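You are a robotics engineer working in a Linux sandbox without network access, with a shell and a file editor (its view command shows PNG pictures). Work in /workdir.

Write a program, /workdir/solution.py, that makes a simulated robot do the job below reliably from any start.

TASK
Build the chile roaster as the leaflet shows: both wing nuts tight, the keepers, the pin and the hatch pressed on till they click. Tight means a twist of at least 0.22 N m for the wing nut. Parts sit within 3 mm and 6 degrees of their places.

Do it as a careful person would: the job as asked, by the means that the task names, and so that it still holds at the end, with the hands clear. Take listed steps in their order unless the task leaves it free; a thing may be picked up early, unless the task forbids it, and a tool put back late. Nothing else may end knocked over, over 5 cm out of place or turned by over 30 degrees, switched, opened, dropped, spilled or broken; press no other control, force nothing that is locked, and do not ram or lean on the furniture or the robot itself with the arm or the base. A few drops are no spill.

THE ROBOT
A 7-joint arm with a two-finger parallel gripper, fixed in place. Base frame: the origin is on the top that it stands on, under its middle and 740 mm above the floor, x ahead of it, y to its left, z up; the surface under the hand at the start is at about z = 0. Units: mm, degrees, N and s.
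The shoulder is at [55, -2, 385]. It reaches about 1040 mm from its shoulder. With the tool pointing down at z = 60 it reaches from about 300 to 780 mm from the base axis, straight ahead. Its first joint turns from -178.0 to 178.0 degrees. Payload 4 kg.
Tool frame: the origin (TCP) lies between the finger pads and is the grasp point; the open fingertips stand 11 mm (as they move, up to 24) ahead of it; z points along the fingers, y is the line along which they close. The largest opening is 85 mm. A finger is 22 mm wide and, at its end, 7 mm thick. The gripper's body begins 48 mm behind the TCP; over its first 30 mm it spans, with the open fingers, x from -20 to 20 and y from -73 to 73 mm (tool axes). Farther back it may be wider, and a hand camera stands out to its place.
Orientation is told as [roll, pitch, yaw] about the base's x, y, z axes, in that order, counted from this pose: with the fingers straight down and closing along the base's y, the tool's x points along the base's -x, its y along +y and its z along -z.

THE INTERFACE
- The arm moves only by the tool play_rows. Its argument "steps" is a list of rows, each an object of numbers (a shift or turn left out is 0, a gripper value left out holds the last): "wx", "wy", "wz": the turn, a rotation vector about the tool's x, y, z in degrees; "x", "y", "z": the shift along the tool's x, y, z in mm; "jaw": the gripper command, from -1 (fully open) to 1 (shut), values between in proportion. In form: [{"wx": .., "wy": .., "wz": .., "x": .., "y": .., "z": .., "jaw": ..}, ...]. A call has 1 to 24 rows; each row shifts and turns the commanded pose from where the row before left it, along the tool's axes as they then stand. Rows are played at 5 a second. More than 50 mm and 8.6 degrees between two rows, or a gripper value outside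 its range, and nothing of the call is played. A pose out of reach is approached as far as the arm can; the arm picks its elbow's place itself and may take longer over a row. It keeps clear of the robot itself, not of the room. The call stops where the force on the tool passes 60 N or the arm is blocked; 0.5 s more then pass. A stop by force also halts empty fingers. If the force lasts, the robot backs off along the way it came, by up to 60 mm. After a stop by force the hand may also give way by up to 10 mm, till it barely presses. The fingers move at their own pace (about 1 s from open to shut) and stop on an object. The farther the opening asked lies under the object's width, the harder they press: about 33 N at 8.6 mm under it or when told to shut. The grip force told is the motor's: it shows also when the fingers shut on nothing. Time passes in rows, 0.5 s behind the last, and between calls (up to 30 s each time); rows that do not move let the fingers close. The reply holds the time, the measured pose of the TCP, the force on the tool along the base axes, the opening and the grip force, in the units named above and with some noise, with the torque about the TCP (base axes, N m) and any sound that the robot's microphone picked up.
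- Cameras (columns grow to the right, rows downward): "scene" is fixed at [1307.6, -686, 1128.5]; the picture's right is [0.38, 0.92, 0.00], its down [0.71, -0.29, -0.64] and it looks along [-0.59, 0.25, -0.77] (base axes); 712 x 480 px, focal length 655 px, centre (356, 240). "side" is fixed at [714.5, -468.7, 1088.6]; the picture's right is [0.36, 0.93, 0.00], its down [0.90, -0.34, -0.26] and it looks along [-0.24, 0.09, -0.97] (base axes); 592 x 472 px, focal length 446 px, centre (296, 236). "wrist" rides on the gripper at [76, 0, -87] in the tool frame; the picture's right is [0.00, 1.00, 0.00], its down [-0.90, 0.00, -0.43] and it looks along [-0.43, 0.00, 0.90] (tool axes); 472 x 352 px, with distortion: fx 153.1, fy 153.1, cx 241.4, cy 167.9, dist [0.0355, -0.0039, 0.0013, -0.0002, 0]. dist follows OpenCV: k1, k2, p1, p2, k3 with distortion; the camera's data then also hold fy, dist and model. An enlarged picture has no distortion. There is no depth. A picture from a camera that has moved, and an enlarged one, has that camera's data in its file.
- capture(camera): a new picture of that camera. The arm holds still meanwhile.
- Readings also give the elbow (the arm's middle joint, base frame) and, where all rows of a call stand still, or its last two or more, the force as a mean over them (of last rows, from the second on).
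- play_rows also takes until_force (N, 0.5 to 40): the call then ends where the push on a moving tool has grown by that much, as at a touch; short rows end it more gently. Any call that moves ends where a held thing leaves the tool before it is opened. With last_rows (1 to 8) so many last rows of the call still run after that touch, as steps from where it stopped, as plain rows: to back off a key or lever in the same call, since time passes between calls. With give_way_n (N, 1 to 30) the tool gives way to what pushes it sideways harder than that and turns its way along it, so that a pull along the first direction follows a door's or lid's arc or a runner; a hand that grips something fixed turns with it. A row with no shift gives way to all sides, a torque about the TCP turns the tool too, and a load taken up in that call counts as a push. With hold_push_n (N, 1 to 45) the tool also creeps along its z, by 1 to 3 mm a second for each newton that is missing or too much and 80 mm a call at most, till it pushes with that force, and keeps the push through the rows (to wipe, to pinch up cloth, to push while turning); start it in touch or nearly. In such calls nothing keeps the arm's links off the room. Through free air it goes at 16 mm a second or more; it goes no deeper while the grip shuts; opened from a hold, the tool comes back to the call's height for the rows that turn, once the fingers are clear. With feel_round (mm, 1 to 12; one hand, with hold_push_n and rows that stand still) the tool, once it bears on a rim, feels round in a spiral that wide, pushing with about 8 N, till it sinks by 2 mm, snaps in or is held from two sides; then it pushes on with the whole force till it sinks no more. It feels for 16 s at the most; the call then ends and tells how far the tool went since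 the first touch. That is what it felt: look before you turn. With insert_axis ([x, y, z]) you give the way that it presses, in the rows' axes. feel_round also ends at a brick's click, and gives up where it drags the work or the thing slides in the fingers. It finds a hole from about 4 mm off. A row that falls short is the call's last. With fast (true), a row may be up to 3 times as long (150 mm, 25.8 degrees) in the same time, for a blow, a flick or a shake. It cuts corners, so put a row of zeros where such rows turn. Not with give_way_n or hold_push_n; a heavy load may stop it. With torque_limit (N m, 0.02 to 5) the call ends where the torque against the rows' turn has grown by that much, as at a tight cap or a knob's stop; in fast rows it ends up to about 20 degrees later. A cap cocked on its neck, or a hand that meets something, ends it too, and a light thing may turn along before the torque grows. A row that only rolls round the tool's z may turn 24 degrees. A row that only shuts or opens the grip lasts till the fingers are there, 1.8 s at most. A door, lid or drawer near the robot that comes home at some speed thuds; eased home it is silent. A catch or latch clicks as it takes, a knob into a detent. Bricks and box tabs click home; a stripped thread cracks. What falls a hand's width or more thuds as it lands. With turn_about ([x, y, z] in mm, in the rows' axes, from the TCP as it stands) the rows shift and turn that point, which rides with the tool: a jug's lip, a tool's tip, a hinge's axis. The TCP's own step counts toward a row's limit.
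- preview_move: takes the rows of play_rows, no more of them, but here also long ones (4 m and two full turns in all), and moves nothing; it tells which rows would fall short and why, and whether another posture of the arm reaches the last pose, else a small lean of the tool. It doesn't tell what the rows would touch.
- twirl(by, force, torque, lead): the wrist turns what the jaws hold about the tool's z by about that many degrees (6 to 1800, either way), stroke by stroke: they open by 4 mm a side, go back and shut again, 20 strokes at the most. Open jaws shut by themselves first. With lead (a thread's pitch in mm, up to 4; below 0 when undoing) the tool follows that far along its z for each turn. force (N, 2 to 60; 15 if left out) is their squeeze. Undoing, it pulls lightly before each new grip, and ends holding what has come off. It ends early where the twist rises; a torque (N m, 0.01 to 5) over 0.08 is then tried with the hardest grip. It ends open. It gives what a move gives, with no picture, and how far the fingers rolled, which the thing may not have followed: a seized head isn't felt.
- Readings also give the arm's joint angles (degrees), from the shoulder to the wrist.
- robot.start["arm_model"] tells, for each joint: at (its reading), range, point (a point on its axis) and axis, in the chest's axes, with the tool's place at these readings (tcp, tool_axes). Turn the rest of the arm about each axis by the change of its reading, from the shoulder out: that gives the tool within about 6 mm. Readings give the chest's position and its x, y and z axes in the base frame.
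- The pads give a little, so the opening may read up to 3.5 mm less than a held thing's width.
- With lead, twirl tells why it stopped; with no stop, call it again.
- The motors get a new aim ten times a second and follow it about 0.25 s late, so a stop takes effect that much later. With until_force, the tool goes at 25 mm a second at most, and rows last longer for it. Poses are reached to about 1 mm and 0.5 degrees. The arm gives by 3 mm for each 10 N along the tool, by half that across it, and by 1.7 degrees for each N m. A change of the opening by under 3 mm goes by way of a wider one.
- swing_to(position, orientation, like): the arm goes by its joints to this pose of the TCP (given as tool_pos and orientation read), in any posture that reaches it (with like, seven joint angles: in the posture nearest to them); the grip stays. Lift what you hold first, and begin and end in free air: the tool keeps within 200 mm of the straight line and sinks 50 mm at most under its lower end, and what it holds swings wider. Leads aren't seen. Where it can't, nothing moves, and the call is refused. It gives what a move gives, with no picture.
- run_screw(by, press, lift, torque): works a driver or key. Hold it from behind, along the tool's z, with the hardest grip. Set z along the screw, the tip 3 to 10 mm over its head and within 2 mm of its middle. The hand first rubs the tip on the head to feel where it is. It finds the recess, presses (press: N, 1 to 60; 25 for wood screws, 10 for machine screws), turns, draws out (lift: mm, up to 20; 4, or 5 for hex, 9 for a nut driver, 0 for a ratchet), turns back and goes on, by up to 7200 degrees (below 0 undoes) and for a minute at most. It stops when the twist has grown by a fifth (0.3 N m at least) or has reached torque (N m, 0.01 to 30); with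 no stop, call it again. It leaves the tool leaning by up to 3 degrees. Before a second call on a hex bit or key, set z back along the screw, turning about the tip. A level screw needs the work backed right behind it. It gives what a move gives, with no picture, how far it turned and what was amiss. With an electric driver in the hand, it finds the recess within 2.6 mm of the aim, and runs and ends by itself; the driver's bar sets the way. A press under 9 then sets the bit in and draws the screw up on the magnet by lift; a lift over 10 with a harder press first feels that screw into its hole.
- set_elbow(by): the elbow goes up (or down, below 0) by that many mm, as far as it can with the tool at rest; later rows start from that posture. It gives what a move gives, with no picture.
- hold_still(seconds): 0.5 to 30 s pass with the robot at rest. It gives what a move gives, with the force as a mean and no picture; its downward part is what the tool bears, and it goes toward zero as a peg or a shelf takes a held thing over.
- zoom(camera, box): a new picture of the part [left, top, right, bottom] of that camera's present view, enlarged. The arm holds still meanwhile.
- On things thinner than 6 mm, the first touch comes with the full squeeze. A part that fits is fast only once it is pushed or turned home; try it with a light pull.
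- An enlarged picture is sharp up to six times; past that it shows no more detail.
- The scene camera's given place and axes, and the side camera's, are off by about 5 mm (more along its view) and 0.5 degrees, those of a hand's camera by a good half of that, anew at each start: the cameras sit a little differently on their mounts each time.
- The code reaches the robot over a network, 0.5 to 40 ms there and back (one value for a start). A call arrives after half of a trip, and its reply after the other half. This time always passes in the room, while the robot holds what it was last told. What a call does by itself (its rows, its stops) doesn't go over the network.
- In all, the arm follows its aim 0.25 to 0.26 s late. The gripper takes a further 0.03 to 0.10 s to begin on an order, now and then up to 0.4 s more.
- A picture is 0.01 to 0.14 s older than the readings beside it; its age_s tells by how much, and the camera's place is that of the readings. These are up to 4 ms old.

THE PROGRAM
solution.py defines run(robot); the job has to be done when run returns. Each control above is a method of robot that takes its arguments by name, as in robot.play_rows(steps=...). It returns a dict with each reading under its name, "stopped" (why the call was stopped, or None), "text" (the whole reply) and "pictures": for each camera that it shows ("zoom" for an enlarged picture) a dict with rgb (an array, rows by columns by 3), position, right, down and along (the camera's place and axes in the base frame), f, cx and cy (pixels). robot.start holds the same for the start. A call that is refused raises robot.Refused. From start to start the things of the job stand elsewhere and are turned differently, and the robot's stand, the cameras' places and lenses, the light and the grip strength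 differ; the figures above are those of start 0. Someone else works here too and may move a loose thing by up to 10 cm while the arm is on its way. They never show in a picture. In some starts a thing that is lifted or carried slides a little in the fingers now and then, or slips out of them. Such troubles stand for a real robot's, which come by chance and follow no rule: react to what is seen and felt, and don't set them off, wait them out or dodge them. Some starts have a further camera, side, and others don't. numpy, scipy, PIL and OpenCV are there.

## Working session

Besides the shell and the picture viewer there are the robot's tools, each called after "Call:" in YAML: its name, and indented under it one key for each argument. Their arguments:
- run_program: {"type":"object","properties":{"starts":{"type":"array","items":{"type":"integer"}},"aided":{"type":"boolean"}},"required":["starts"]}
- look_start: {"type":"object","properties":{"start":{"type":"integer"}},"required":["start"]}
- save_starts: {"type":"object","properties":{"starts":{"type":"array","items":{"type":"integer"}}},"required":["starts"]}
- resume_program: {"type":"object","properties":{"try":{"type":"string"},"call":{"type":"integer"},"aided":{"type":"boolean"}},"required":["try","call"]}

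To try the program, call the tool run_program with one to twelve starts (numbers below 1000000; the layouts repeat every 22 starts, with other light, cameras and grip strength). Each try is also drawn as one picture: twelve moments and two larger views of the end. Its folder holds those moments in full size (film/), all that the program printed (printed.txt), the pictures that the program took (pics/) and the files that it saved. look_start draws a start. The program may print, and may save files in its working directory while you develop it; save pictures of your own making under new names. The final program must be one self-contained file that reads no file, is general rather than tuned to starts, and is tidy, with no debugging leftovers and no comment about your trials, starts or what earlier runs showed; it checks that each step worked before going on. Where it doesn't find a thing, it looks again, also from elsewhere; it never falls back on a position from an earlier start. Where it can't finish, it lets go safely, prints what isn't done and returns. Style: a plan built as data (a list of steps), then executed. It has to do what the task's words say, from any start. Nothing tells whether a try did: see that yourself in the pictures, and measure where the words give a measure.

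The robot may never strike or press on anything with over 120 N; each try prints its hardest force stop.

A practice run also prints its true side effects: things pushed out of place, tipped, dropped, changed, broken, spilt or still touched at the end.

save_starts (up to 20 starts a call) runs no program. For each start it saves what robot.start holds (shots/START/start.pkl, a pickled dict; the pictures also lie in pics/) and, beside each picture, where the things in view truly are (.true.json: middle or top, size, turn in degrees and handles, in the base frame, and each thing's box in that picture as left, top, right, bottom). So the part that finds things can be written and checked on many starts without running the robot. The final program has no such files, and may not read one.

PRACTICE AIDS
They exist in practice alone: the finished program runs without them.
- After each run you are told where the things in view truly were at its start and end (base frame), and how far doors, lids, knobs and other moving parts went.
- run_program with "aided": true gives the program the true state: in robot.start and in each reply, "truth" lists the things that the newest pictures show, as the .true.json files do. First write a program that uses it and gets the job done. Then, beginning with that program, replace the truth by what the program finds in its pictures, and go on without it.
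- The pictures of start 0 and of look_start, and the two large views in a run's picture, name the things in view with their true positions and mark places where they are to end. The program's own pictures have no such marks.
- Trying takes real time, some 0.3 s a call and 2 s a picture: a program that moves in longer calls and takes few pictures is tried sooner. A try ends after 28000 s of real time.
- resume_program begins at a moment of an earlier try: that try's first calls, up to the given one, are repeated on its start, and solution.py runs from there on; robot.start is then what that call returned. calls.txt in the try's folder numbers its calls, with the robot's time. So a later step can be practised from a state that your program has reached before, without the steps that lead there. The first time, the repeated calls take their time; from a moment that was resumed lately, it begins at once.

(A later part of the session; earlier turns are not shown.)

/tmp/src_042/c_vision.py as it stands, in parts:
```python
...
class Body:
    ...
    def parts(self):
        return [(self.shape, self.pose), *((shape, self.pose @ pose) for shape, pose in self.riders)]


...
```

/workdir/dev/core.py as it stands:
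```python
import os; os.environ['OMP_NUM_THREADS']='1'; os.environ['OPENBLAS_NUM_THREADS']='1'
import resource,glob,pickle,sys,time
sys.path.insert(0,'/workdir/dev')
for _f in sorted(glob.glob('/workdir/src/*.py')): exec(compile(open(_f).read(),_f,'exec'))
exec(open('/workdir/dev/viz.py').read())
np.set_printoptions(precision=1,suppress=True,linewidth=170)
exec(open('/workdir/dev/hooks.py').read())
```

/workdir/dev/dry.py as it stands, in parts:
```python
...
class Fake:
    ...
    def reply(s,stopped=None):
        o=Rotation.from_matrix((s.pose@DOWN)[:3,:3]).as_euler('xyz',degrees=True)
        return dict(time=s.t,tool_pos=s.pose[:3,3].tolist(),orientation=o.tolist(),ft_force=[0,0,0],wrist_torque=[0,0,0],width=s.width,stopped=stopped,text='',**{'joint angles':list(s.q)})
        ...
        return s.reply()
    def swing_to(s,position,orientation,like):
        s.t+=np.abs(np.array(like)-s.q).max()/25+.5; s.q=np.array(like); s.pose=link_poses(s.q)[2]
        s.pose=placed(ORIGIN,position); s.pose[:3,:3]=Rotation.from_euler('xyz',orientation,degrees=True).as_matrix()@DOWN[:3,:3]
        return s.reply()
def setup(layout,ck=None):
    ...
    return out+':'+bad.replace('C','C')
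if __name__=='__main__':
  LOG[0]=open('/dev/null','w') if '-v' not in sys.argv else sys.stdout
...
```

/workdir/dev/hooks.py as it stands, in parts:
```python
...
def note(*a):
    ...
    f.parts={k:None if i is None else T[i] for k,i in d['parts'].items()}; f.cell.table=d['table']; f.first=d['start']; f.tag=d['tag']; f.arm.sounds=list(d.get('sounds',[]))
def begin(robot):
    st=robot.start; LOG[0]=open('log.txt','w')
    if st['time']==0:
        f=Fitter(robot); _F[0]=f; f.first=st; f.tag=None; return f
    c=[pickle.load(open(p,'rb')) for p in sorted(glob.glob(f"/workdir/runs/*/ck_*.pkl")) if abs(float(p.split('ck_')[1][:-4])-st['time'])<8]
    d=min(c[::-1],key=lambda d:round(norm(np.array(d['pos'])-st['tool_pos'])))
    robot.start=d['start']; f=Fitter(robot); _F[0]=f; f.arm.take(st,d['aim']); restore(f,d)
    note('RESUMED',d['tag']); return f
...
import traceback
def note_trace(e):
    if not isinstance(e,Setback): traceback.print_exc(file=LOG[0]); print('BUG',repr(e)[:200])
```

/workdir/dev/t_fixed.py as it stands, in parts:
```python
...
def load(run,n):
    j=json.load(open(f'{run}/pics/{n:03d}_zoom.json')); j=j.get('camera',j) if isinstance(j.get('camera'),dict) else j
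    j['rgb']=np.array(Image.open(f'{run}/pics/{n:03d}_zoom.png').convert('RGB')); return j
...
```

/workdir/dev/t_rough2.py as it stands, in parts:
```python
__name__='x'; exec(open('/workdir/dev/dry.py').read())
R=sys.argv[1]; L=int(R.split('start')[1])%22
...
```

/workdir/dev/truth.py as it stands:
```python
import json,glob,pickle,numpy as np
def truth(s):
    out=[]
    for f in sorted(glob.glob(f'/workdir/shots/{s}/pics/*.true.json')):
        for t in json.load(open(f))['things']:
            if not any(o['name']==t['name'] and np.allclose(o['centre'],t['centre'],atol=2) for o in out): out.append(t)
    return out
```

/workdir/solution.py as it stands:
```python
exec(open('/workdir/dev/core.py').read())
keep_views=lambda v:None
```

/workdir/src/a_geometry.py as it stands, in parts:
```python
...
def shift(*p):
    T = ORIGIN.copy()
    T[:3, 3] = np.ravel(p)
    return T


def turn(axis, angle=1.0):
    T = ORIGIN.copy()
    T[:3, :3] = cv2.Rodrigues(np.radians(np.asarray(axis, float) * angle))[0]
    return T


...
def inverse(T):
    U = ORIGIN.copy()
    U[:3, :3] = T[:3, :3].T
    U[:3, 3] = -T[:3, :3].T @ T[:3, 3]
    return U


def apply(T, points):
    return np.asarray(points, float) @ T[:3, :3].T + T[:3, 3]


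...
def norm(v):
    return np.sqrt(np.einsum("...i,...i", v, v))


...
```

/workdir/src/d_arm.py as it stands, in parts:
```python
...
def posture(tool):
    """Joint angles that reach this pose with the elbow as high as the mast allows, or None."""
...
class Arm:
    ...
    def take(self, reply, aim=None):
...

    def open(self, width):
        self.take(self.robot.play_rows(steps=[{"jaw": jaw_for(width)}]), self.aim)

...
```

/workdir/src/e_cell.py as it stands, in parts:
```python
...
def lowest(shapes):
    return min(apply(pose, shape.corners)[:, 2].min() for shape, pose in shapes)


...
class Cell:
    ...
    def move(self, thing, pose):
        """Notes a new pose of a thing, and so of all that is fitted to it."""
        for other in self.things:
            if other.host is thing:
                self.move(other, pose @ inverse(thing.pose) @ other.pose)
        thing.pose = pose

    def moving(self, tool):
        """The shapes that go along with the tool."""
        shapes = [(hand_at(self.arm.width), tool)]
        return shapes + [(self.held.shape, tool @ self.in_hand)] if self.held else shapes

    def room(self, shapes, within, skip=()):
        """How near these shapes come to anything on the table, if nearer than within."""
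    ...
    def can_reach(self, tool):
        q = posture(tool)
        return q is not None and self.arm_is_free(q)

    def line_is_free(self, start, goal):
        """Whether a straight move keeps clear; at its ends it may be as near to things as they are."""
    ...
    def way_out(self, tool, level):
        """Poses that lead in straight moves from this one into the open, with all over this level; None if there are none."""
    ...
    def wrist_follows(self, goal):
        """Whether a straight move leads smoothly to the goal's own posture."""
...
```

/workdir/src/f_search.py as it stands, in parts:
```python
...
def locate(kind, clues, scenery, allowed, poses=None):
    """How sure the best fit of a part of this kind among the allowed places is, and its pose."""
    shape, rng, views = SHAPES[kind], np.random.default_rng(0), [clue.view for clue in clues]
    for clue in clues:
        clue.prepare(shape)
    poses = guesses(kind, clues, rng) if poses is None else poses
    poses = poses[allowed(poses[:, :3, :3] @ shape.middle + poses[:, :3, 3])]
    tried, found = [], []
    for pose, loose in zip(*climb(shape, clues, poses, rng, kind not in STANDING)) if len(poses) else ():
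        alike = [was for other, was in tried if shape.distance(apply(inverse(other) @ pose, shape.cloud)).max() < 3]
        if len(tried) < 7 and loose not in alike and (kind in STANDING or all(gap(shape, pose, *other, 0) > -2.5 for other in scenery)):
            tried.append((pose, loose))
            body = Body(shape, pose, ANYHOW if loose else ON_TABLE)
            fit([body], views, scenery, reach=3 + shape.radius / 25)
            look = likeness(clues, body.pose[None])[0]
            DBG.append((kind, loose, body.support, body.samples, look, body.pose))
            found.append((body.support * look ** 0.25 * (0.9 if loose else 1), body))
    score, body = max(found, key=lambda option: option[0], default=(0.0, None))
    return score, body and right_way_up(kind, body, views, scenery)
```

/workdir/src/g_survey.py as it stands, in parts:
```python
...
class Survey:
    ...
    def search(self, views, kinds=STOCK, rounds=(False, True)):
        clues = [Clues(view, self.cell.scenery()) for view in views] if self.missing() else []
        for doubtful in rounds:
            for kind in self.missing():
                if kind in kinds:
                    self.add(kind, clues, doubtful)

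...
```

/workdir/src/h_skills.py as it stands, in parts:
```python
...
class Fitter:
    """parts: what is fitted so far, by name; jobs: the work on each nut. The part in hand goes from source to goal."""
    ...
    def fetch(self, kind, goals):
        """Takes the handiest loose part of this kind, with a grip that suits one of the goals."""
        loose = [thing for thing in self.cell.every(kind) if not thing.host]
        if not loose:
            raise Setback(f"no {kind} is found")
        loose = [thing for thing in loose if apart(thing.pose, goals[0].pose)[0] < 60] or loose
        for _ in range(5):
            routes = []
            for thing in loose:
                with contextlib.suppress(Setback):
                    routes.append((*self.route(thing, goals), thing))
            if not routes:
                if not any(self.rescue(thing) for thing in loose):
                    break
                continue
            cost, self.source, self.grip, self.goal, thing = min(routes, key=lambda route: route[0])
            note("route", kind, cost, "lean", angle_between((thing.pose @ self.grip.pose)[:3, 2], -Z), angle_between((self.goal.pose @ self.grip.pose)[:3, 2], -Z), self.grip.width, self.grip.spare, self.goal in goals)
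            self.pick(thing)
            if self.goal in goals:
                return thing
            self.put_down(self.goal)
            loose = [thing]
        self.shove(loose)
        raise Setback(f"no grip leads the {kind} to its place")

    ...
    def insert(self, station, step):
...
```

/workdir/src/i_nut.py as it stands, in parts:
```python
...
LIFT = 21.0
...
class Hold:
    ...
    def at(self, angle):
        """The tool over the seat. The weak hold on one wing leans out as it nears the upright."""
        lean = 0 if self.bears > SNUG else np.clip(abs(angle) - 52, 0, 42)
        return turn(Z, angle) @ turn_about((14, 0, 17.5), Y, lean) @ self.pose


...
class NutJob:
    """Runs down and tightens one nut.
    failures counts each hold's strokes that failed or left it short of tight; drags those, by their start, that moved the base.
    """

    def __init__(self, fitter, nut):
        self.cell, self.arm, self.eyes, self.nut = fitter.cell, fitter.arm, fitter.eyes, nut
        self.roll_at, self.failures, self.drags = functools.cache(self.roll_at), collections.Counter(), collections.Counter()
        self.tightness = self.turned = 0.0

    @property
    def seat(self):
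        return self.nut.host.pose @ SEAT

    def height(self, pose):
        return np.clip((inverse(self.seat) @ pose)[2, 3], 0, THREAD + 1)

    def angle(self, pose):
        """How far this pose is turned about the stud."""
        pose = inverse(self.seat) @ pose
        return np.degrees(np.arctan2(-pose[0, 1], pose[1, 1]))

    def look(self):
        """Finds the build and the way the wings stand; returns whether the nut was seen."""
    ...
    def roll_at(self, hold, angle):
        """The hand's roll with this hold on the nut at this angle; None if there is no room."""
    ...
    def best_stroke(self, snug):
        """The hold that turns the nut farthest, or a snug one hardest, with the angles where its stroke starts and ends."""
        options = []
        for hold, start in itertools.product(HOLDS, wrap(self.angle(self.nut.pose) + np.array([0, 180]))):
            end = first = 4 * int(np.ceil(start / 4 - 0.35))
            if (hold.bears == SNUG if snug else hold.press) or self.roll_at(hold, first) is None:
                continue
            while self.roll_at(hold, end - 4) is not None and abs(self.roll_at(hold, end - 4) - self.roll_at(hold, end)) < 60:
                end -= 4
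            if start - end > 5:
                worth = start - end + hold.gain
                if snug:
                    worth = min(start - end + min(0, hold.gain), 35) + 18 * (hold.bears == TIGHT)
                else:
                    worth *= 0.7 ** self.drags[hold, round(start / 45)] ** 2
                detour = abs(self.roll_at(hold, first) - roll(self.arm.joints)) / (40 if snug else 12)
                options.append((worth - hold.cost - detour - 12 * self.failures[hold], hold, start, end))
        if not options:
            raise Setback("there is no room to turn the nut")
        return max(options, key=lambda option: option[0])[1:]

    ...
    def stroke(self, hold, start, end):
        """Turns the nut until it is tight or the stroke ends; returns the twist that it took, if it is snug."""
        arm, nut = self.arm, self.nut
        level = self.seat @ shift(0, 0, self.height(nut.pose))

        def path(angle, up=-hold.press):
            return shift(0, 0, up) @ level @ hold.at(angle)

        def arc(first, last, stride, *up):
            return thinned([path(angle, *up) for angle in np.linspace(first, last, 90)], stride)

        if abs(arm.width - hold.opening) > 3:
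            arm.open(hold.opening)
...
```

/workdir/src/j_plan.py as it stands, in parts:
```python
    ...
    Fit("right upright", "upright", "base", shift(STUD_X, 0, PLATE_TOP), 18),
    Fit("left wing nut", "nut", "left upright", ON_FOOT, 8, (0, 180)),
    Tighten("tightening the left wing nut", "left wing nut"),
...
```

```bash
cd /workdir; cat src/g_eyes.py src/g_survey.py
```

```text
# ----------------------------------------------------------------------------
# Looking: enlarged pictures of things, and their poses from these.
# ----------------------------------------------------------------------------

IN_FINGERS = (4, 8, 3, 1.5, 0.6, 3)
DRUM_PLAY = (10, 0.1, 0.2, 1.0, 0.5, 0.2)
LOCALLY = (0.01, 0.01, 0.01, 1.5, 1.5, 1.5)     # how far a corrected fixed camera may be off in one enlarged picture
SEEN, WELL_SEEN, PLAIN = 0.5, 0.6, 0.85         # shares of a thing's edges that lie on edges in the pictures


def stitch(tiles, f):
    """One picture of focal length f from a square of overlapping enlarged ones, evened out in brightness."""
    low = np.array([[-np.array([t["cx"], t["cy"]]) * f / t["f"] for t in row] for row in tiles])
    high = low + [[np.array(t["rgb"].shape[1::-1]) * f / t["f"] for t in row] for row in tiles]
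    corner = np.array([low[:, 0, 0].max(), low[0, :, 1].max()])
    width, height = (np.array([high[:, -1, 0].min(), high[-1, :, 1].min()]) - corner).astype(int)
    canvas = np.zeros((height, width, 3), np.float16)
    for tile, start, end in zip(itertools.chain(*tiles), (low - corner).reshape(-1, 2), (high - corner).reshape(-1, 2)):
        (left, top), (right, bottom), ratio = np.maximum(start, 0).astype(int), end.astype(int), f / tile["f"]
        window = canvas[top:bottom, left:right]
        to = np.c_[ratio * np.eye(2), start - (left, top) + (ratio - 1) / 2]
        part = cv2.warpAffine(np.float32(tile["rgb"]) + 1, to, window.shape[1::-1], borderMode=cv2.BORDER_REPLICATE)
        shared = (window[..., 1] > 0) & (np.abs(part[..., 1] - 130) < 85)
        window[:] = part * (np.median(window[shared] / part[shared], 0) if shared.sum() > 50 else 1)
    canvas *= np.mean([tile["rgb"].mean() for tile in itertools.chain(*tiles)]) / canvas.mean(dtype=float)
    return {**tiles[0][0], "rgb": np.minimum(canvas, 255), "f": f, "cx": -corner[0], "cy": -corner[1]}


class Eyes:
    def __init__(self, cell):
        self.cell, self.arm = cell, cell.arm
        pictures = cell.robot.start["pictures"]
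        self.fixed = [name for name in pictures if name != "wrist"]
        self.cameras = {name: Camera((0.6, 0.6, 0.6, 5, 5, 10), 0.35) for name in self.fixed}
        self.cameras["wrist"] = Camera((0.3, 0.3, 0.3, 3, 3, 4))
        self.whole = {name: View(pictures[name], self.cameras[name]) for name in pictures}
        self.mount = inverse(self.arm.pose) @ self.whole["wrist"].given

    def prospect(self, name, tool=None):
        """The whole view that a camera would have, with what of the robot stands in it."""
        view, tool = self.whole[name], self.arm.pose if tool is None else tool
        view.blockers = [(hand_at(self.arm.width, name != "wrist"), tool)]
        if name == "wrist":
            view.given = tool @ self.mount
        else:
            view.blockers += self.arm.links()
        return view

    def enlarged(self, name, corner, size):
        area = np.r_[corner, corner + size].round().astype(int).tolist()
        return self.cell.robot.zoom(camera=name, box=area)["pictures"]["zoom"]

    def zoom(self, name, points, margin=8.0):
        """An enlarged picture that holds these points and a margin of so many mm."""
        whole = self.prospect(name)
        pixels, depth = whole.project(points)
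        low, high = np.clip([pixels.min(0), pixels.max(0)], 0, whole.size)
        size = whole.size * np.clip(((high - low + 2 * margin * whole.f / np.median(depth)) / whole.size).max(), 1 / 6, 1)
        corner = np.clip((low + high - size) / 2, 0, whole.size - size)
        camera = self.cameras[name] if name == "wrist" else replace(self.cameras[name], doubt=LOCALLY)
        return View(self.enlarged(name, corner, size), camera, whole.blockers)

    def panorama(self, name):
        """A fixed camera's whole view, or the hand's view over its fingers, enlarged tile by tile."""
        whole = self.prospect(name)
        across, down = ((0.165, 0.485), (0, 0.325)) if name == "wrist" else ((0, 0.325, 0.65),) * 2
        tiles = [[self.enlarged(name, whole.size * (u, v), 0.35 * whole.size) for u in across] for v in down]
        return View(stitch(tiles, whole.f / 0.35), self.cameras[name], whole.blockers)

    def share_seen(self, name, thing, tool=None):
        """How much of the thing's outline the camera has in plain sight."""
        view = self.prospect(name, tool)
        points = apply(thing.pose, thing.shape.cloud[::4])
        return np.mean(view.contains(view.project(points)[0]) & view.unblocked(points, self.cell.scenery(thing)))

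    def close_ups(self, thing, margin, points=None):
        """Pictures of the thing, or of these points on it, from each fixed camera that sees it and last from the hand."""
        names = [name for name in self.fixed if self.share_seen(name, thing) > 0.25]
        return [self.zoom(name, thing.corners if points is None else points, margin) for name in [*names, "wrist"]]

    def go_and_see(self, thing, distance, floor=40, spins=range(-150, 151, 30)):
        """Goes to the handiest pose over this floor from which the hand's camera sees the thing; returns whether it did."""
        cell, options = self.cell, []
        aside = cross(unit((thing.middle - SHOULDER) * (1, 1, 0)), Z)
        for tilt, spin in itertools.product((0, 20, 40, 55, -20), spins):
            tool = turn(aside, tilt) @ frame(aside, -Z) @ turn(Z, spin)
            tool = placed(tool, thing.middle - apply(tool, apply(self.mount, (0, -0.2 * distance, distance))))
            q = posture(tool)
            if q is not None:
                steep = angle_between(apply(tool, self.mount[:3, 3]) - thing.middle, Z)
                options.append((np.abs(q - self.arm.joints).max() / 60 + (steep / 25) ** 2, tool))
        for _, tool in sorted(options, key=lambda option: option[0]):
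            shapes, margin = cell.moving(tool), 25 if floor < 100 else 50
            if lowest(shapes) > floor and cell.room(shapes, margin) >= margin and cell.can_reach(tool):
                if self.share_seen("wrist", thing, tool) > 0.5:
                    cell.travel(tool)
                    return True
        return False

    def come_to_see(self, thing):
        """Moves the hand, by a little if that will do, to where its camera sees the thing from near."""
        cell, here = self.cell, self.arm.pose
        over = thing.corners[:, 2].max() - lowest(cell.moving(here))
        options = []
        for x, y, z in itertools.product((0, -35, 35, -70), (0, -30, 30), (14, 45)):
            move = (over + z) * Z + (here[:3, :2] @ (x, y)) * (1, 1, 0)
            if norm(here[:2, 3] + move[:2] - thing.middle[:2]) < 110:
                options.append((norm(move) / 400 - self.share_seen("wrist", thing, shift(move) @ here), shift(move) @ here))
        for cost, tool in sorted(options, key=lambda option: option[0]):
            if cost < -0.45 and cell.can_reach(tool) and cell.room(cell.moving(tool), 4) >= 4 and cell.line_is_free(here, tool):
                return self.arm.move(tool, rest=2)
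        if not any(self.go_and_see(thing, distance) for distance in (180, 230, 300)):
            raise Setback(f"there is no place from which to see the {thing.kind}")

    def refit(self, thing, views, doubt, guesses=None, reach=6.0, **options):
        """The best fit from the thing's pose or from these poses, of which the first is the likeliest."""
        bodies = []
        for guess in guesses or [thing.pose]:
            bodies.append(Body(thing.shape, guess, doubt, **options))
            fit(bodies[-1:], views, self.cell.scenery(thing), reach=reach)
            if bodies[-1].support > PLAIN:
                break
        trace(thing.kind, sorted(bodies, key=lambda body: -body.support - 0.06 * (body is bodies[0]))[:1], views, [thing.pose], len(bodies))
        return max(bodies, key=lambda body: body.support + 0.06 * (body is bodies[0]))

    def refit_build(self, views):
        """Finds the base again, near or farther off, by all that is fast on it; returns whether it was seen."""
        cell, base, bodies = self.cell, self.cell.one("base"), []
        fast = [thing for thing in cell.things if thing.host and thing.kind in ("upright", "spreader", "keeper")]
        riders = [(thing.shape, inverse(base.pose) @ thing.pose) for thing in fast]
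        for doubt in (3, 8, 16):
            bodies.append(Body(base.shape, base.pose, (0.01, 0.01, doubt / 5, doubt, doubt, 0.01), riders=riders))
            fit(bodies[-1:], views, cell.scenery(base, *fast), [view.camera for view in views if view.camera.doubt is LOCALLY], 2 * doubt)
            if bodies[-1].support > 0.7:
                break
        body = max(bodies, key=lambda body: body.support)
        trace("build", [body], views, [base.pose], len(bodies))
        if body.support > SEEN:
            cell.move(base, body.pose)
        return body.support > SEEN

    def confirm(self, thing):
        """Finds a loose thing again from where the hand is, or gives it up as lost."""
        if thing.lies_flat:
            body = self.refit(thing, [self.zoom("wrist", thing.corners, 12)], ON_TABLE, reach=8)
        if not thing.lies_flat or body.support < PLAIN:
            body = self.refit(thing, self.close_ups(thing, 12), (4, 4, 6, 4, 4, 1), reach=8)
        thing.pose = body.pose
        if body.support < WELL_SEEN:
            self.cell.things.remove(thing)
            raise Setback(f"the {thing.kind} isn't where it was")

    def examine(self, drum):
        """Finds how the drum lies in its forks; returns the views of it."""
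        self.come_to_see(drum)
        views = self.close_ups(drum, 15)
        self.refit_build(views)
        guesses = [drum.pose @ turn(X, angle) for angle in (0, 7, -7, 15, -15, 24, -24)]
        body = self.refit(drum, views, DRUM_PLAY, guesses, axes=drum.pose[:3, :3])
        if body.support < 0.4:
            raise Setback("the drum isn't seen in its forks")
        self.cell.move(drum, body.pose)
        return views

    def inspect(self, thing, station):
        """Finds a part that was let go at or over its station, if need be by a search round it, or gives it up as lost."""
        cell, doubt = self.cell, (4, 4, 6, 1.5, 1.5, 2)
        thing.pose = station.pose
        self.come_to_see(thing)
        views = self.close_ups(thing, 25)
        self.refit_build(views)
        guesses = [shift(-share * station.stroke * station.way) @ station.pose @ turn(station.along, angle)
                   for angle in (0, 25, -25, 55, -55, 90) for share in (0, 0.4, 0.8)]
        body = self.refit(thing, views, doubt, guesses)
        if body.support < 0.7:
            if any(self.go_and_see(thing, distance, ALL_CLEAR) for distance in (230, 300)):
                views += self.close_ups(thing, 40)
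            found = locate(thing.kind, [Clues(view, [], 0.7) for view in views], cell.scenery(thing),
                           lambda points: points[:, 2] > 0, scattered(thing.shape, station.pose))[1]
            body = self.refit(thing, views, doubt, guesses[:1] + [body.pose] + [found] * (found is not None))
        thing.pose = body.pose
        if body.support < WELL_SEEN:
            cell.things.remove(thing)
            raise Setback(f"the {thing.kind} isn't seen at its place")

    def sight(self):
        """Finds the thing in the fingers, and what it goes on, in the same pictures."""
        cell, thing, tool = self.cell, self.cell.held, self.arm.pose
        views = self.close_ups(thing, 25)
        if not self.refit_build(views):
            raise Setback("the base isn't where it was")
        pads = (0, 0, tip_reach(self.arm.width) - 7)
        guesses = [shift(0, 0, -slide) @ tool @ turn_about(pads, Y, swing) @ cell.in_hand
                   for swing in (0, -15, 15, -35, 35, -60, 60) for slide in (0, 7)]
        body = self.refit(thing, views, IN_FINGERS, guesses, axes=tool[:3, :3], pivot=apply(inverse(cell.in_hand), pads))
        if body.support < (WELL_SEEN if apart(body.pose, guesses[0])[1] < 10 else PLAIN):
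            raise Setback(f"the {thing.kind} isn't seen well in the fingers")
        thing.pose, cell.in_hand = body.pose, inverse(tool) @ body.pose


# ----------------------------------------------------------------------------
# Taking stock of the table: at the start, and whenever something is amiss.
# ----------------------------------------------------------------------------

STOCK = ["base", "leaflet", "drum", "holder", "upright", "upright", "spreader", "hatch", "crank", "keeper", "keeper", "pin", "nut", "nut"]
MAYBE, LIKELY, SURE = 0.3, 0.45, 0.62
LOOKOUTS = [[(-320, 0), (0, 0), (320, 0)], [(470, 60), (160, -130), (-160, -130), (-470, 60)], [(-300, 130), (0, 130), (300, 130)]]


class Survey:
    def __init__(self, eyes):
        self.eyes, self.cell, self.arm = eyes, eyes.cell, eyes.arm

    def missing(self):
        return [kind for i, kind in enumerate(STOCK) if STOCK[:i].count(kind) >= len(self.cell.every(kind))]

    def spot(self, kind, clues, scenery):
        """How sure it is that the clues show a thing of this kind, and its pose."""
        cell, poses, rng = self.cell, None, np.random.default_rng(0)
        around = cell.one("base").pose if cell.every("base") else shift(450, 0, 0) @ turn(Z, 90)
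        if kind == "leaflet":
            sides = around @ moves(rng.choice([0, 180], (8000, 1)) * Z, 0)
            poses = sides @ moves(rng.uniform(-35, 35, (8000, 1)) * Z, rng.uniform((-220, 110, 0), (220, 420, 0), (8000, 3)))
        bounds = (750, 480) if kind == "base" else (640, 520 if kind == "leaflet" else 400)

        def allowed(points):
            if cell.table is not None:
                return cell.inside(points) > -130
            return (np.abs(apply(inverse(around), points)[:, :2]) < bounds).all(1)

        score, pose = locate(kind, clues, scenery, allowed, poses)
        note("spot", kind, score, pose is not None and apply(pose, SHAPES[kind].middle), pose is not None and pose[2, :3])
        return score, pose

    def look_closer(self, thing, score):
        """Finds a doubtful thing anew in close pictures; returns how sure it is then."""
        if not any(self.eyes.go_and_see(thing, distance, ALL_CLEAR) for distance in (270, 330, 400)):
            return score
        scenery = self.cell.scenery(thing)
        clues = [Clues(view, scenery, 0.7) for view in self.eyes.close_ups(thing, 85)]
        near, pose = locate(thing.kind, clues, scenery, lambda points: norm(points - thing.middle) < 30 + thing.shape.radius / 2)
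        note("closer", thing.kind, near, pose is not None and apply(pose, thing.shape.middle), pose is not None and pose[2, :3])
        if near > LIKELY:
            thing.pose = pose
        return (score + 2 * near) / 3

    def add(self, kind, clues, doubtful=False):
        """Adds a thing of this kind that the clues show plainly or, if doubtful, that a closer look bears out."""
        cell, masks, found = self.cell, [clue.free.copy() for clue in clues], False
        for _ in range(3 if doubtful else 1):
            score, pose = self.spot(kind, clues, cell.scenery())
            if score < MAYBE:
                break
            thing = Thing(kind, pose, cell.one("stand") if kind == "base" else None)
            cell.things.append(thing)
            if doubtful:
                with contextlib.suppress(Setback):
                    found = self.look_closer(thing, score) > LIKELY
            else:
                found = score > (LIKELY if kind in ("base", "leaflet") else SURE) and thing.lies_flat
            if found:
                break
            cell.things.remove(thing)
            for clue in clues:
                clue.hide(thing.shape, pose, wholly=True)
        for clue, mask in zip(clues, masks):
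            clue.free = mask
            if found:
                clue.hide(thing.shape, thing.pose)
        return found

    def first_look(self):
        """Finds the base and the leaflet well enough for the arm to move; returns the fixed cameras' views."""
        cell, arm = self.cell, self.arm
        for height in (350, 450, 550):
            arm.move(placed(arm.pose, (*arm.pose[:2, 3], max(arm.pose[2, 3], height))), rest=2)
            views = [self.eyes.panorama(name) for name in self.eyes.fixed]
            for view in views if height == 350 else [*views, self.eyes.panorama("wrist")]:
                clues = [Clues(view, cell.scenery())]
                if all(self.add(kind, clues) for kind in self.missing() if kind in ("base", "leaflet")):
                    return views
        raise Setback(f"the {self.missing()[0]} isn't found")

    def calibrate(self):
        """Corrects the hand's camera, and places the base, by views of it from several sides."""
        eyes, base, views = self.eyes, self.cell.one("base"), []
        for spin in np.array([110, 0, -110]) * (1 if self.arm.joints[6] < 0 else -1):
            if any(eyes.go_and_see(base, distance, ALL_CLEAR, [spin * share]) for share in (1, 0.7) for distance in (290, 360)):
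                views.append(eyes.zoom("wrist", base.corners, 25))
        body = Body(base.shape, base.pose, (0.02, 0.02, 3, 15, 15, 0.05))
        fit([body], views, self.cell.scenery(base), reach=30)
        fit([body], views, self.cell.scenery(base), [eyes.cameras["wrist"]], 10)
        trace("calibrate", [body], views, [base.pose])
        if len(views) < 2 or body.support < SEEN:
            raise Setback("the hand's camera doesn't see the base")
        base.pose = body.pose

    def align(self, views, kinds, reach):
        """Corrects the fixed cameras by the things of these kinds."""
        things = [thing for kind in kinds for thing in self.cell.every(kind) if thing.lies_flat]
        bodies = [Body(thing.shape, thing.pose, (0.01,) * 6 if thing.host else (0.02, 0.02, 2, 4, 4, 0.05)) for thing in things]
        fit(bodies, views, self.cell.scenery(*things), [self.eyes.cameras[name] for name in self.eyes.fixed], reach)
        trace("align", bodies, views, [thing.pose for thing in things])
        for thing, body in zip(things, bodies):
            thing.pose = body.pose

    def look_down_on(self, places, distance=420):
        """The hand's views of these places on the table."""
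        patches = [Thing("spreader", placed(self.cell.one("base").pose, (*place[:2], 125))) for place in places]
        return [self.eyes.panorama("wrist") for patch in patches if self.eyes.go_and_see(patch, distance - 125, ALL_CLEAR + 30)]

    def tour(self, lookouts):
        places = apply(self.cell.one("base").pose, prism(lookouts, 2, [0]))
        return self.look_down_on(min(places, places[::-1], key=lambda order: norm(order[0] - self.arm.pose[:3, 3])))

    def search(self, views, kinds=STOCK, rounds=(False, True)):
        clues = [Clues(view, self.cell.scenery()) for view in views] if self.missing() else []
        for doubtful in rounds:
            for kind in self.missing():
                if kind in kinds:
                    self.add(kind, clues, doubtful)

    def search_on(self):
        """Looks again from other places for as long as something is missing."""
        for lookouts in LOOKOUTS[::-1]:
            if self.missing():
                self.search(self.tour(lookouts) + [self.eyes.panorama(name) for name in self.eyes.fixed])

    def begin(self):
        cell = self.cell
        cell.things = cell.every("stand")
        views = self.first_look()
        self.calibrate()
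        self.align(views, ["base"], 30)
        views += self.tour(LOOKOUTS[0])
        base, leaflet = cell.one("base"), cell.one("leaflet")
        score, pose = self.spot("leaflet", [Clues(view, cell.scenery(leaflet)) for view in views], cell.scenery(leaflet))
        leaflet.pose = pose if score > LIKELY else leaflet.pose
        if leaflet.pose[:3, 0] @ base.pose[:3, 0] < 0:
            base.pose = base.pose @ turn(Z, 180)
        large = ["base", "drum", "holder", "upright", "spreader", "hatch"]
        self.search(views, large, [False])
        self.align(views, large, 6)
        self.search(views)
        self.search_on()
        cell.note_table()
        keep_views(views)

    def recheck(self, place):
        """Checks the build and the loose things against new views round this place, and finds what has moved."""
        cell, eyes, base = self.cell, self.eyes, self.cell.one("base")
        views = self.look_down_on([place], 330) + [eyes.panorama(name) for name in eyes.fixed]
        if not eyes.refit_build(views):
            loose = cell.scenery(*(thing for thing in cell.things if thing.host))
            score, pose = self.spot("base", [Clues(view, loose) for view in views], loose)
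            if score > MAYBE:
                cell.move(base, pose if pose[:3, 0] @ base.pose[:3, 0] > 0 else pose @ turn(Z, 180))
                eyes.refit_build(views)
        for thing in [thing for thing in cell.things if thing.kind not in ("stand", "base", "leaflet") and thing.lies_flat]:
            body = eyes.refit(thing, views, (0.01,) * 6, reach=2)
            if body.samples > 40 and body.support < SEEN:
                cell.things.remove(thing)
        self.search(views)
        self.search_on()
```

```bash
cd /workdir; cat > dev/build.py <<'E'
"""concatenates src/*.py into a self-contained file without the dev hooks"""
import ast,glob,sys,re
HEAD='''"""Builds the chile roaster as its leaflet shows.

Every part is found by fitting its shape to the edges in enlarged pictures, and again in the fingers before it goes in.
The steps are listed in PLAN at the end. Each checks its result by sight, force or sound; after a setback the table is
surveyed anew and the step is tried again.
"""

'''
text=''.join(open(f).read() for f in sorted(glob.glob('/workdir/src/*.py')))
HOOKS={'note','trace','note_trace','keep_views','save','DBG.append'}
def hook(n):
    if isinstance(n,ast.Expr):
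        v=n.value.body if isinstance(n.value,ast.IfExp) else n.value
        return isinstance(v,ast.Call) and ast.unparse(v.func) in HOOKS
    return isinstance(n,ast.For) and all(map(hook,n.body))
drop=set()
for n in ast.walk(ast.parse(text)):
    if hook(n): drop|=set(range(n.lineno,n.end_lineno+1))
    if isinstance(n,ast.If) and n.orelse and all(map(hook,n.orelse)): drop.add(n.orelse[0].lineno-1)
text=''.join(l for i,l in enumerate(text.splitlines(True),1) if i not in drop).replace('begin(robot)','Fitter(robot)')
text=HEAD+text
compile(text,'solution.py','exec')
assert not re.search(r'\b(note|trace|DBG|keep_views|save|pickle|open)\(',text.replace('.open(','').replace('def open(',''))
open(sys.argv[1] if len(sys.argv)>1 else '/workdir/solution.py','w').write(text)
print(len(text.splitlines()),'lines; longest',max(map(len,text.splitlines())))
E
python dev/build.py /tmp/built.py; python -m pyflakes /tmp/built.py; python -c "
import time;t=time.process_time();exec(open('/tmp/built.py').read());print(time.process_time()-t)"; awk 'length>140{print FILENAME": "FNR": "length}' /tmp/built.py; cp solution.py dev/solution_dev.py
```

```text
2503 lines; longest 140
2.568262359
python3.13: No module named pyflakes
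```

```bash
cd /workdir; cat > dev/t_sw.py <<'E'
import sys; sys.argv=['x']
exec(open('/workdir/dev/dry.py').read().split("if __name__")[0])
for L,ck in ((10,'runs/043_start142/ck_329.7.pkl'),(14,'runs/043_start146/ck_365.1.pkl')):
    r,f=setup(L,ck); c=f.cell
    nut=f.parts['left wing nut']; j=NutJob(f,nut); print(j.angle(nut.pose))
    # state after stroke 27 ending at -92
    h=HOLDS[27]; r.width=14; r.pose=shift(0,0,LIFT)@j.seat@shift(0,0,4)@h.at(-35); r.q=posture(r.pose); f.arm.take(r.reply(),r.pose)
    for k in range(4):
        h,a,b=j.best_stroke(False); goal=shift(0,0,LIFT)@j.seat@shift(0,0,j.height(nut.pose))@h.at(a); r.width=h.opening; f.arm.take(r.reply(),r.pose)
        o=c.way_out(r.pose,55); i=c.way_out(goal,55)
        print(HOLDS.index(h),a,b,posture(goal),c.wrist_follows(goal),c.line_is_free(r.pose,goal),o and len(o),i and len(i))
        j.failures[h]+=2
E
python dev/t_sw.py; sed -n 118,126p runs/043_start142/log.txt; sed -n 150,158p runs/043_start146/log.txt
```

```text
-92.81896175095082
47 87.18103824904915 12 [37.9 73.1  0.  42.5  0.1 79.6  0.3] True True 2 2
46 87.18103824904915 24 [36.4 72.8  0.  43.1 -2.7 79.  -9.3] True True 2 2
41 87.18103824904915 36 [ 37.   66.1  -0.   57.9  -1.7  64.1 -10. ] True True 2 2
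47 87.18103824904915 12 [37.9 73.1  0.  42.5  0.1 79.6  0.3] True True 2 2
-93.57105345318425
46 86.42894654681572 24 [ 35.7  81.5   0.   22.5  -3.9  90.6 -14.1] True True 2 2
41 86.42894654681572 36 [ 36.5  71.9  -0.   44.   -2.4  71.9 -14.5] True True 2 2
46 86.42894654681572 24 [ 35.7  81.5   0.   22.5  -3.9  90.6 -14.1] True True 2 2
41 86.42894654681572 36 [ 36.5  71.9  -0.   44.   -2.4  71.9 -14.5] True True 2 2
330 CHECKPOINT tightening the left wing nut 329.7 cpu 88 rss 336
337 fit45 build d [-0.13 -0.8 0] r [0 -0 0.31] sup 0.87 404 
337 fit46 nut d [0.03 -0.02 -0.18] r [-0 -0 0.24] sup 0.97 187 
348 stroke 47 87.43 12 to 12.17 w 14 [1.7 0.3 0.3] q3 -31.7 None
352 fit47 build d [-0 1.21 0] r [0 -0 0.2] sup 0.87 251 
352 fit48 nut d [0.03 0.04 -0.11] r [0 0 -5.7] sup 0.99 157 
352 nut at -24.53 4 total 737.22 drag 1.64
355   way 55 2 2 [21 78 -50 40 41 86 -45] [35 60 0 63 -0 58 126]
356   way 95 2 2 [22 76 -50 39 40 88 -44] [35 58 0 62 -0 60 126]
365 CHECKPOINT tightening the left wing nut 365.1 cpu 101 rss 352
371 fit60 build d [-0.6 0.49 0] r [0 -0 -0.04] sup 0.9 356 
371 fit61 nut d [0.15 0.06 -0.35] r [-0 0 -0.18] sup 0.97 183 
382 stroke 46 86.25 24 to 24.16 w 14.2 [2 0.9 -3.1] q3 -12.7 None
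386 fit62 build d [-0.68 0.5 0] r [-0 -0 0.03] sup 0.86 258 
386 fit63 nut d [0.02 0.02 0.06] r [0.54 -0.1 165.42] sup 0.96 157 
386 nut at 155.19 2.9 total 896.35 drag 0.89
395 stroke 27 -24.81 -92 to -92.17 w 4 [2.4 1.9 0.6] q3 -39.3 None
400 fit64 build d [0.5 -0.02 0] r [0 -0 0.1] sup 0.9 303 
```

```bash
cd /workdir; awk '$0 ~ / 31[0-9]\.| 32[0-3]\./' runs/043_start142/calls.txt | cut -c1-250 | head -20; head -3 runs/043_start142/calls.txt | cut -c1-250; ls runs/043_start142/pics | sed -n '1,3p;100,130p' | tr '\n' ' '
```

```text
187 314.1 s play_rows
188 315.8 s play_rows
189 318.0 s play_rows
190 319.7 s play_rows
191 319.7 s zoom
192 321.0 s play_rows
1 1.2 s play_rows
2 1.2 s zoom
3 1.2 s zoom
000_scene.json 000_scene.png 000_side.json 105_zoom.png 106_zoom.json 106_zoom.png 107_zoom.json 107_zoom.png 117_zoom.json 117_zoom.png 118_zoom.json 118_zoom.png 119_zoom.json 119_zoom.png 124_zoom.json 124_zoom.png 135_zoom.json 135_zoom.png 136_zoom.json 136_zoom.png 149_zoom.json 149_zoom.png 150_zoom.json 150_zoom.png 151_zoom.json 151_zoom.png 153_zoom.json 153_zoom.png 163_zoom.json 163_zoom.png 172_zoom.json 172_zoom.png 183_zoom.json 183_zoom.png 
```

```bash
cd /workdir; ls runs/043_start142/pics/19*json; cat > dev/t_sw.py <<'E'
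import sys; sys.argv=['x']
exec(open('/workdir/dev/dry.py').read().split("if __name__")[0])
import json
r,f=setup(10,'runs/043_start142/ck_329.7.pkl'); c=f.cell
p=json.load(open(sorted(glob.glob('runs/043_start142/pics/19[0-3]*json'))[-1])); 
G=shift(p['position']); G[:3,:3]=np.array([p[k] for k in ('right','down','along')]).T
tool=G@inverse(f.eyes.mount); print(tool,posture(tool))
nut=f.parts['left wing nut']; j=NutJob(f,nut)
r.pose=tool; r.width=24; f.arm.take(r.reply(),r.pose)
print(c.room(c.moving(tool),40),lowest(c.moving(tool)),norm(apply(tool,(0,0,-WRIST))-SHOULDER))
print(c.way_out(tool,55))
for h in HOLDS:
    for a in (87.2,-92.8):
        if j.roll_at(h,4*int(np.ceil(a/4-.35))) is not None:
            goal=shift(0,0,LIFT)@j.seat@shift(0,0,j.height(nut.pose))@h.at(a); r.width=h.opening; f.arm.take(r.reply(),r.pose)
            print(HOLDS.index(h),a,posture(goal) is not None,c.way_out(tool,55) is not None,c.way_out(goal,55) is not None,end='; ')
E
python dev/t_sw.py
```

```text
runs/043_start142/pics/192_zoom.json
[[  0.9   0.1  -0.4 544. ]
 [  0.1  -1.   -0.  360.7]
 [ -0.4   0.   -0.9  83.6]
 [  0.    0.    0.    1. ]] [ 31.5  76.4  -0.   34.6 -10.1  88.5 -26.2]
11.37369 57.40294909953383 702.7331370133244
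[array([[  0.9,   0.1,  -0.4, 544. ],
       [  0.1,  -1. ,  -0. , 360.7],
       [ -0.4,   0. ,  -0.9,  83.6],
       [  0. ,   0. ,   0. ,   1. ]]), array([[  0.9,   0.1,  -0.4, 584. ],
       [  0.1,  -1. ,  -0. , 320.7],
       [ -0.4,   0. ,  -0.9, 103.6],
       [  0. ,   0. ,   0. ,   1. ]])]
0 -92.8 True True True; 7 87.2 True True True; 7 -92.8 True True True; 8 87.2 True True True; 8 -92.8 True True True; 12 87.2 True True True; 13 87.2 True True True; 17 87.2 True True True; 18 87.2 True True True; 22 87.2 True True True; 23 87.2 True True True; 27 -92.8 True True True; 34 87.2 True True True; 34 -92.8 True True True; 35 87.2 True True True; 35 -92.8 True True True; 39 87.2 True True True; 40 87.2 True True True; 41 87.2 True True True; 44 87.2 True True True; 45 87.2 True True True; 46 87.2 True True True; 47 87.2 True True True; 49 87.2 True True True; 50 87.2 True True True; 53 87.2 True True True; 
```

```bash
cd /workdir; cat >> dev/t_sw.py <<'E'
print()
base=c.one('base'); b0=base.pose; rng=np.random.default_rng(0)
for k in range(12):
    c.move(base,shift(*rng.normal(0,1,2),0)@b0@turn(Z,rng.normal(0,.4)))
    h=HOLDS[53]; goal=shift(0,0,LIFT)@j.seat@shift(0,0,j.height(nut.pose))@h.at(87.2); r.width=h.opening; f.arm.take(r.reply(),r.pose)
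    print(posture(goal) is not None,c.way_out(tool,55) is not None,c.way_out(goal,55) is not None, round(c.room(c.moving(tool),40),1),round(c.room(c.moving(goal),40),1),norm(apply(goal,(0,0,-WRIST))-SHOULDER).round(1))
E
python dev/t_sw.py | tail -12
```

```text
True True True 13.0 3.8 722.3
True True True 13.0 3.8 721.9
True True True 13.0 3.8 723.4
True True True 13.0 3.8 720.7
True True True 12.9 3.8 719.7
True True True 13.0 3.8 721.0
True True True 13.0 3.8 723.0
True True True 13.0 3.8 722.8
True True True 13.0 3.8 722.6
True True True 13.0 3.8 721.1
True True True 13.0 3.8 721.1
True True True 13.0 3.8 722.7
```

```bash
cd /workdir; python - <<'E'
import sys; sys.path.insert(0,'dev'); from ed import *
p='src/i_nut.py'
sub(p,'''    def height(self, pose):''','''    @property
    def level(self):
        """The seat, raised to where the nut now is."""
        return self.seat @ shift(0, 0, self.height(self.nut.pose))

    def height(self, pose):''')
sub(p,"            if start - end > 5:\n","            if start - end > 5 and self.cell.can_reach(shift(0, 0, LIFT) @ self.level @ hold.at(start)):\n")
sub(p,'''        arm, nut = self.arm, self.nut
        level = self.seat @ shift(0, 0, self.height(nut.pose))
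''','''        arm, nut, level = self.arm, self.nut, self.level
''')
sub('src/h_skills.py','cost, self.source, self.grip, self.goal, thing = min(routes','_, self.source, self.grip, self.goal, thing = min(routes')
sub('src/h_skills.py','note("route", kind, cost, ','note("route", kind, _, ')
E
python dev/dry.py 10 -n
```

```text
10 err2.3hatch upr:0>0 upr:15>15 nut:0>0 1.9/half:CCCttTTTTTTT(10s) nut:0>0 1.2/half:CCCttTTTTTTT(11s) spr:0>0 dru:0>0 kee:0>0 kee:0>0 cra:15>15 pin:15>15 hat:0>0 sim 596 tightening_the_right_wing_nut:unreach
```

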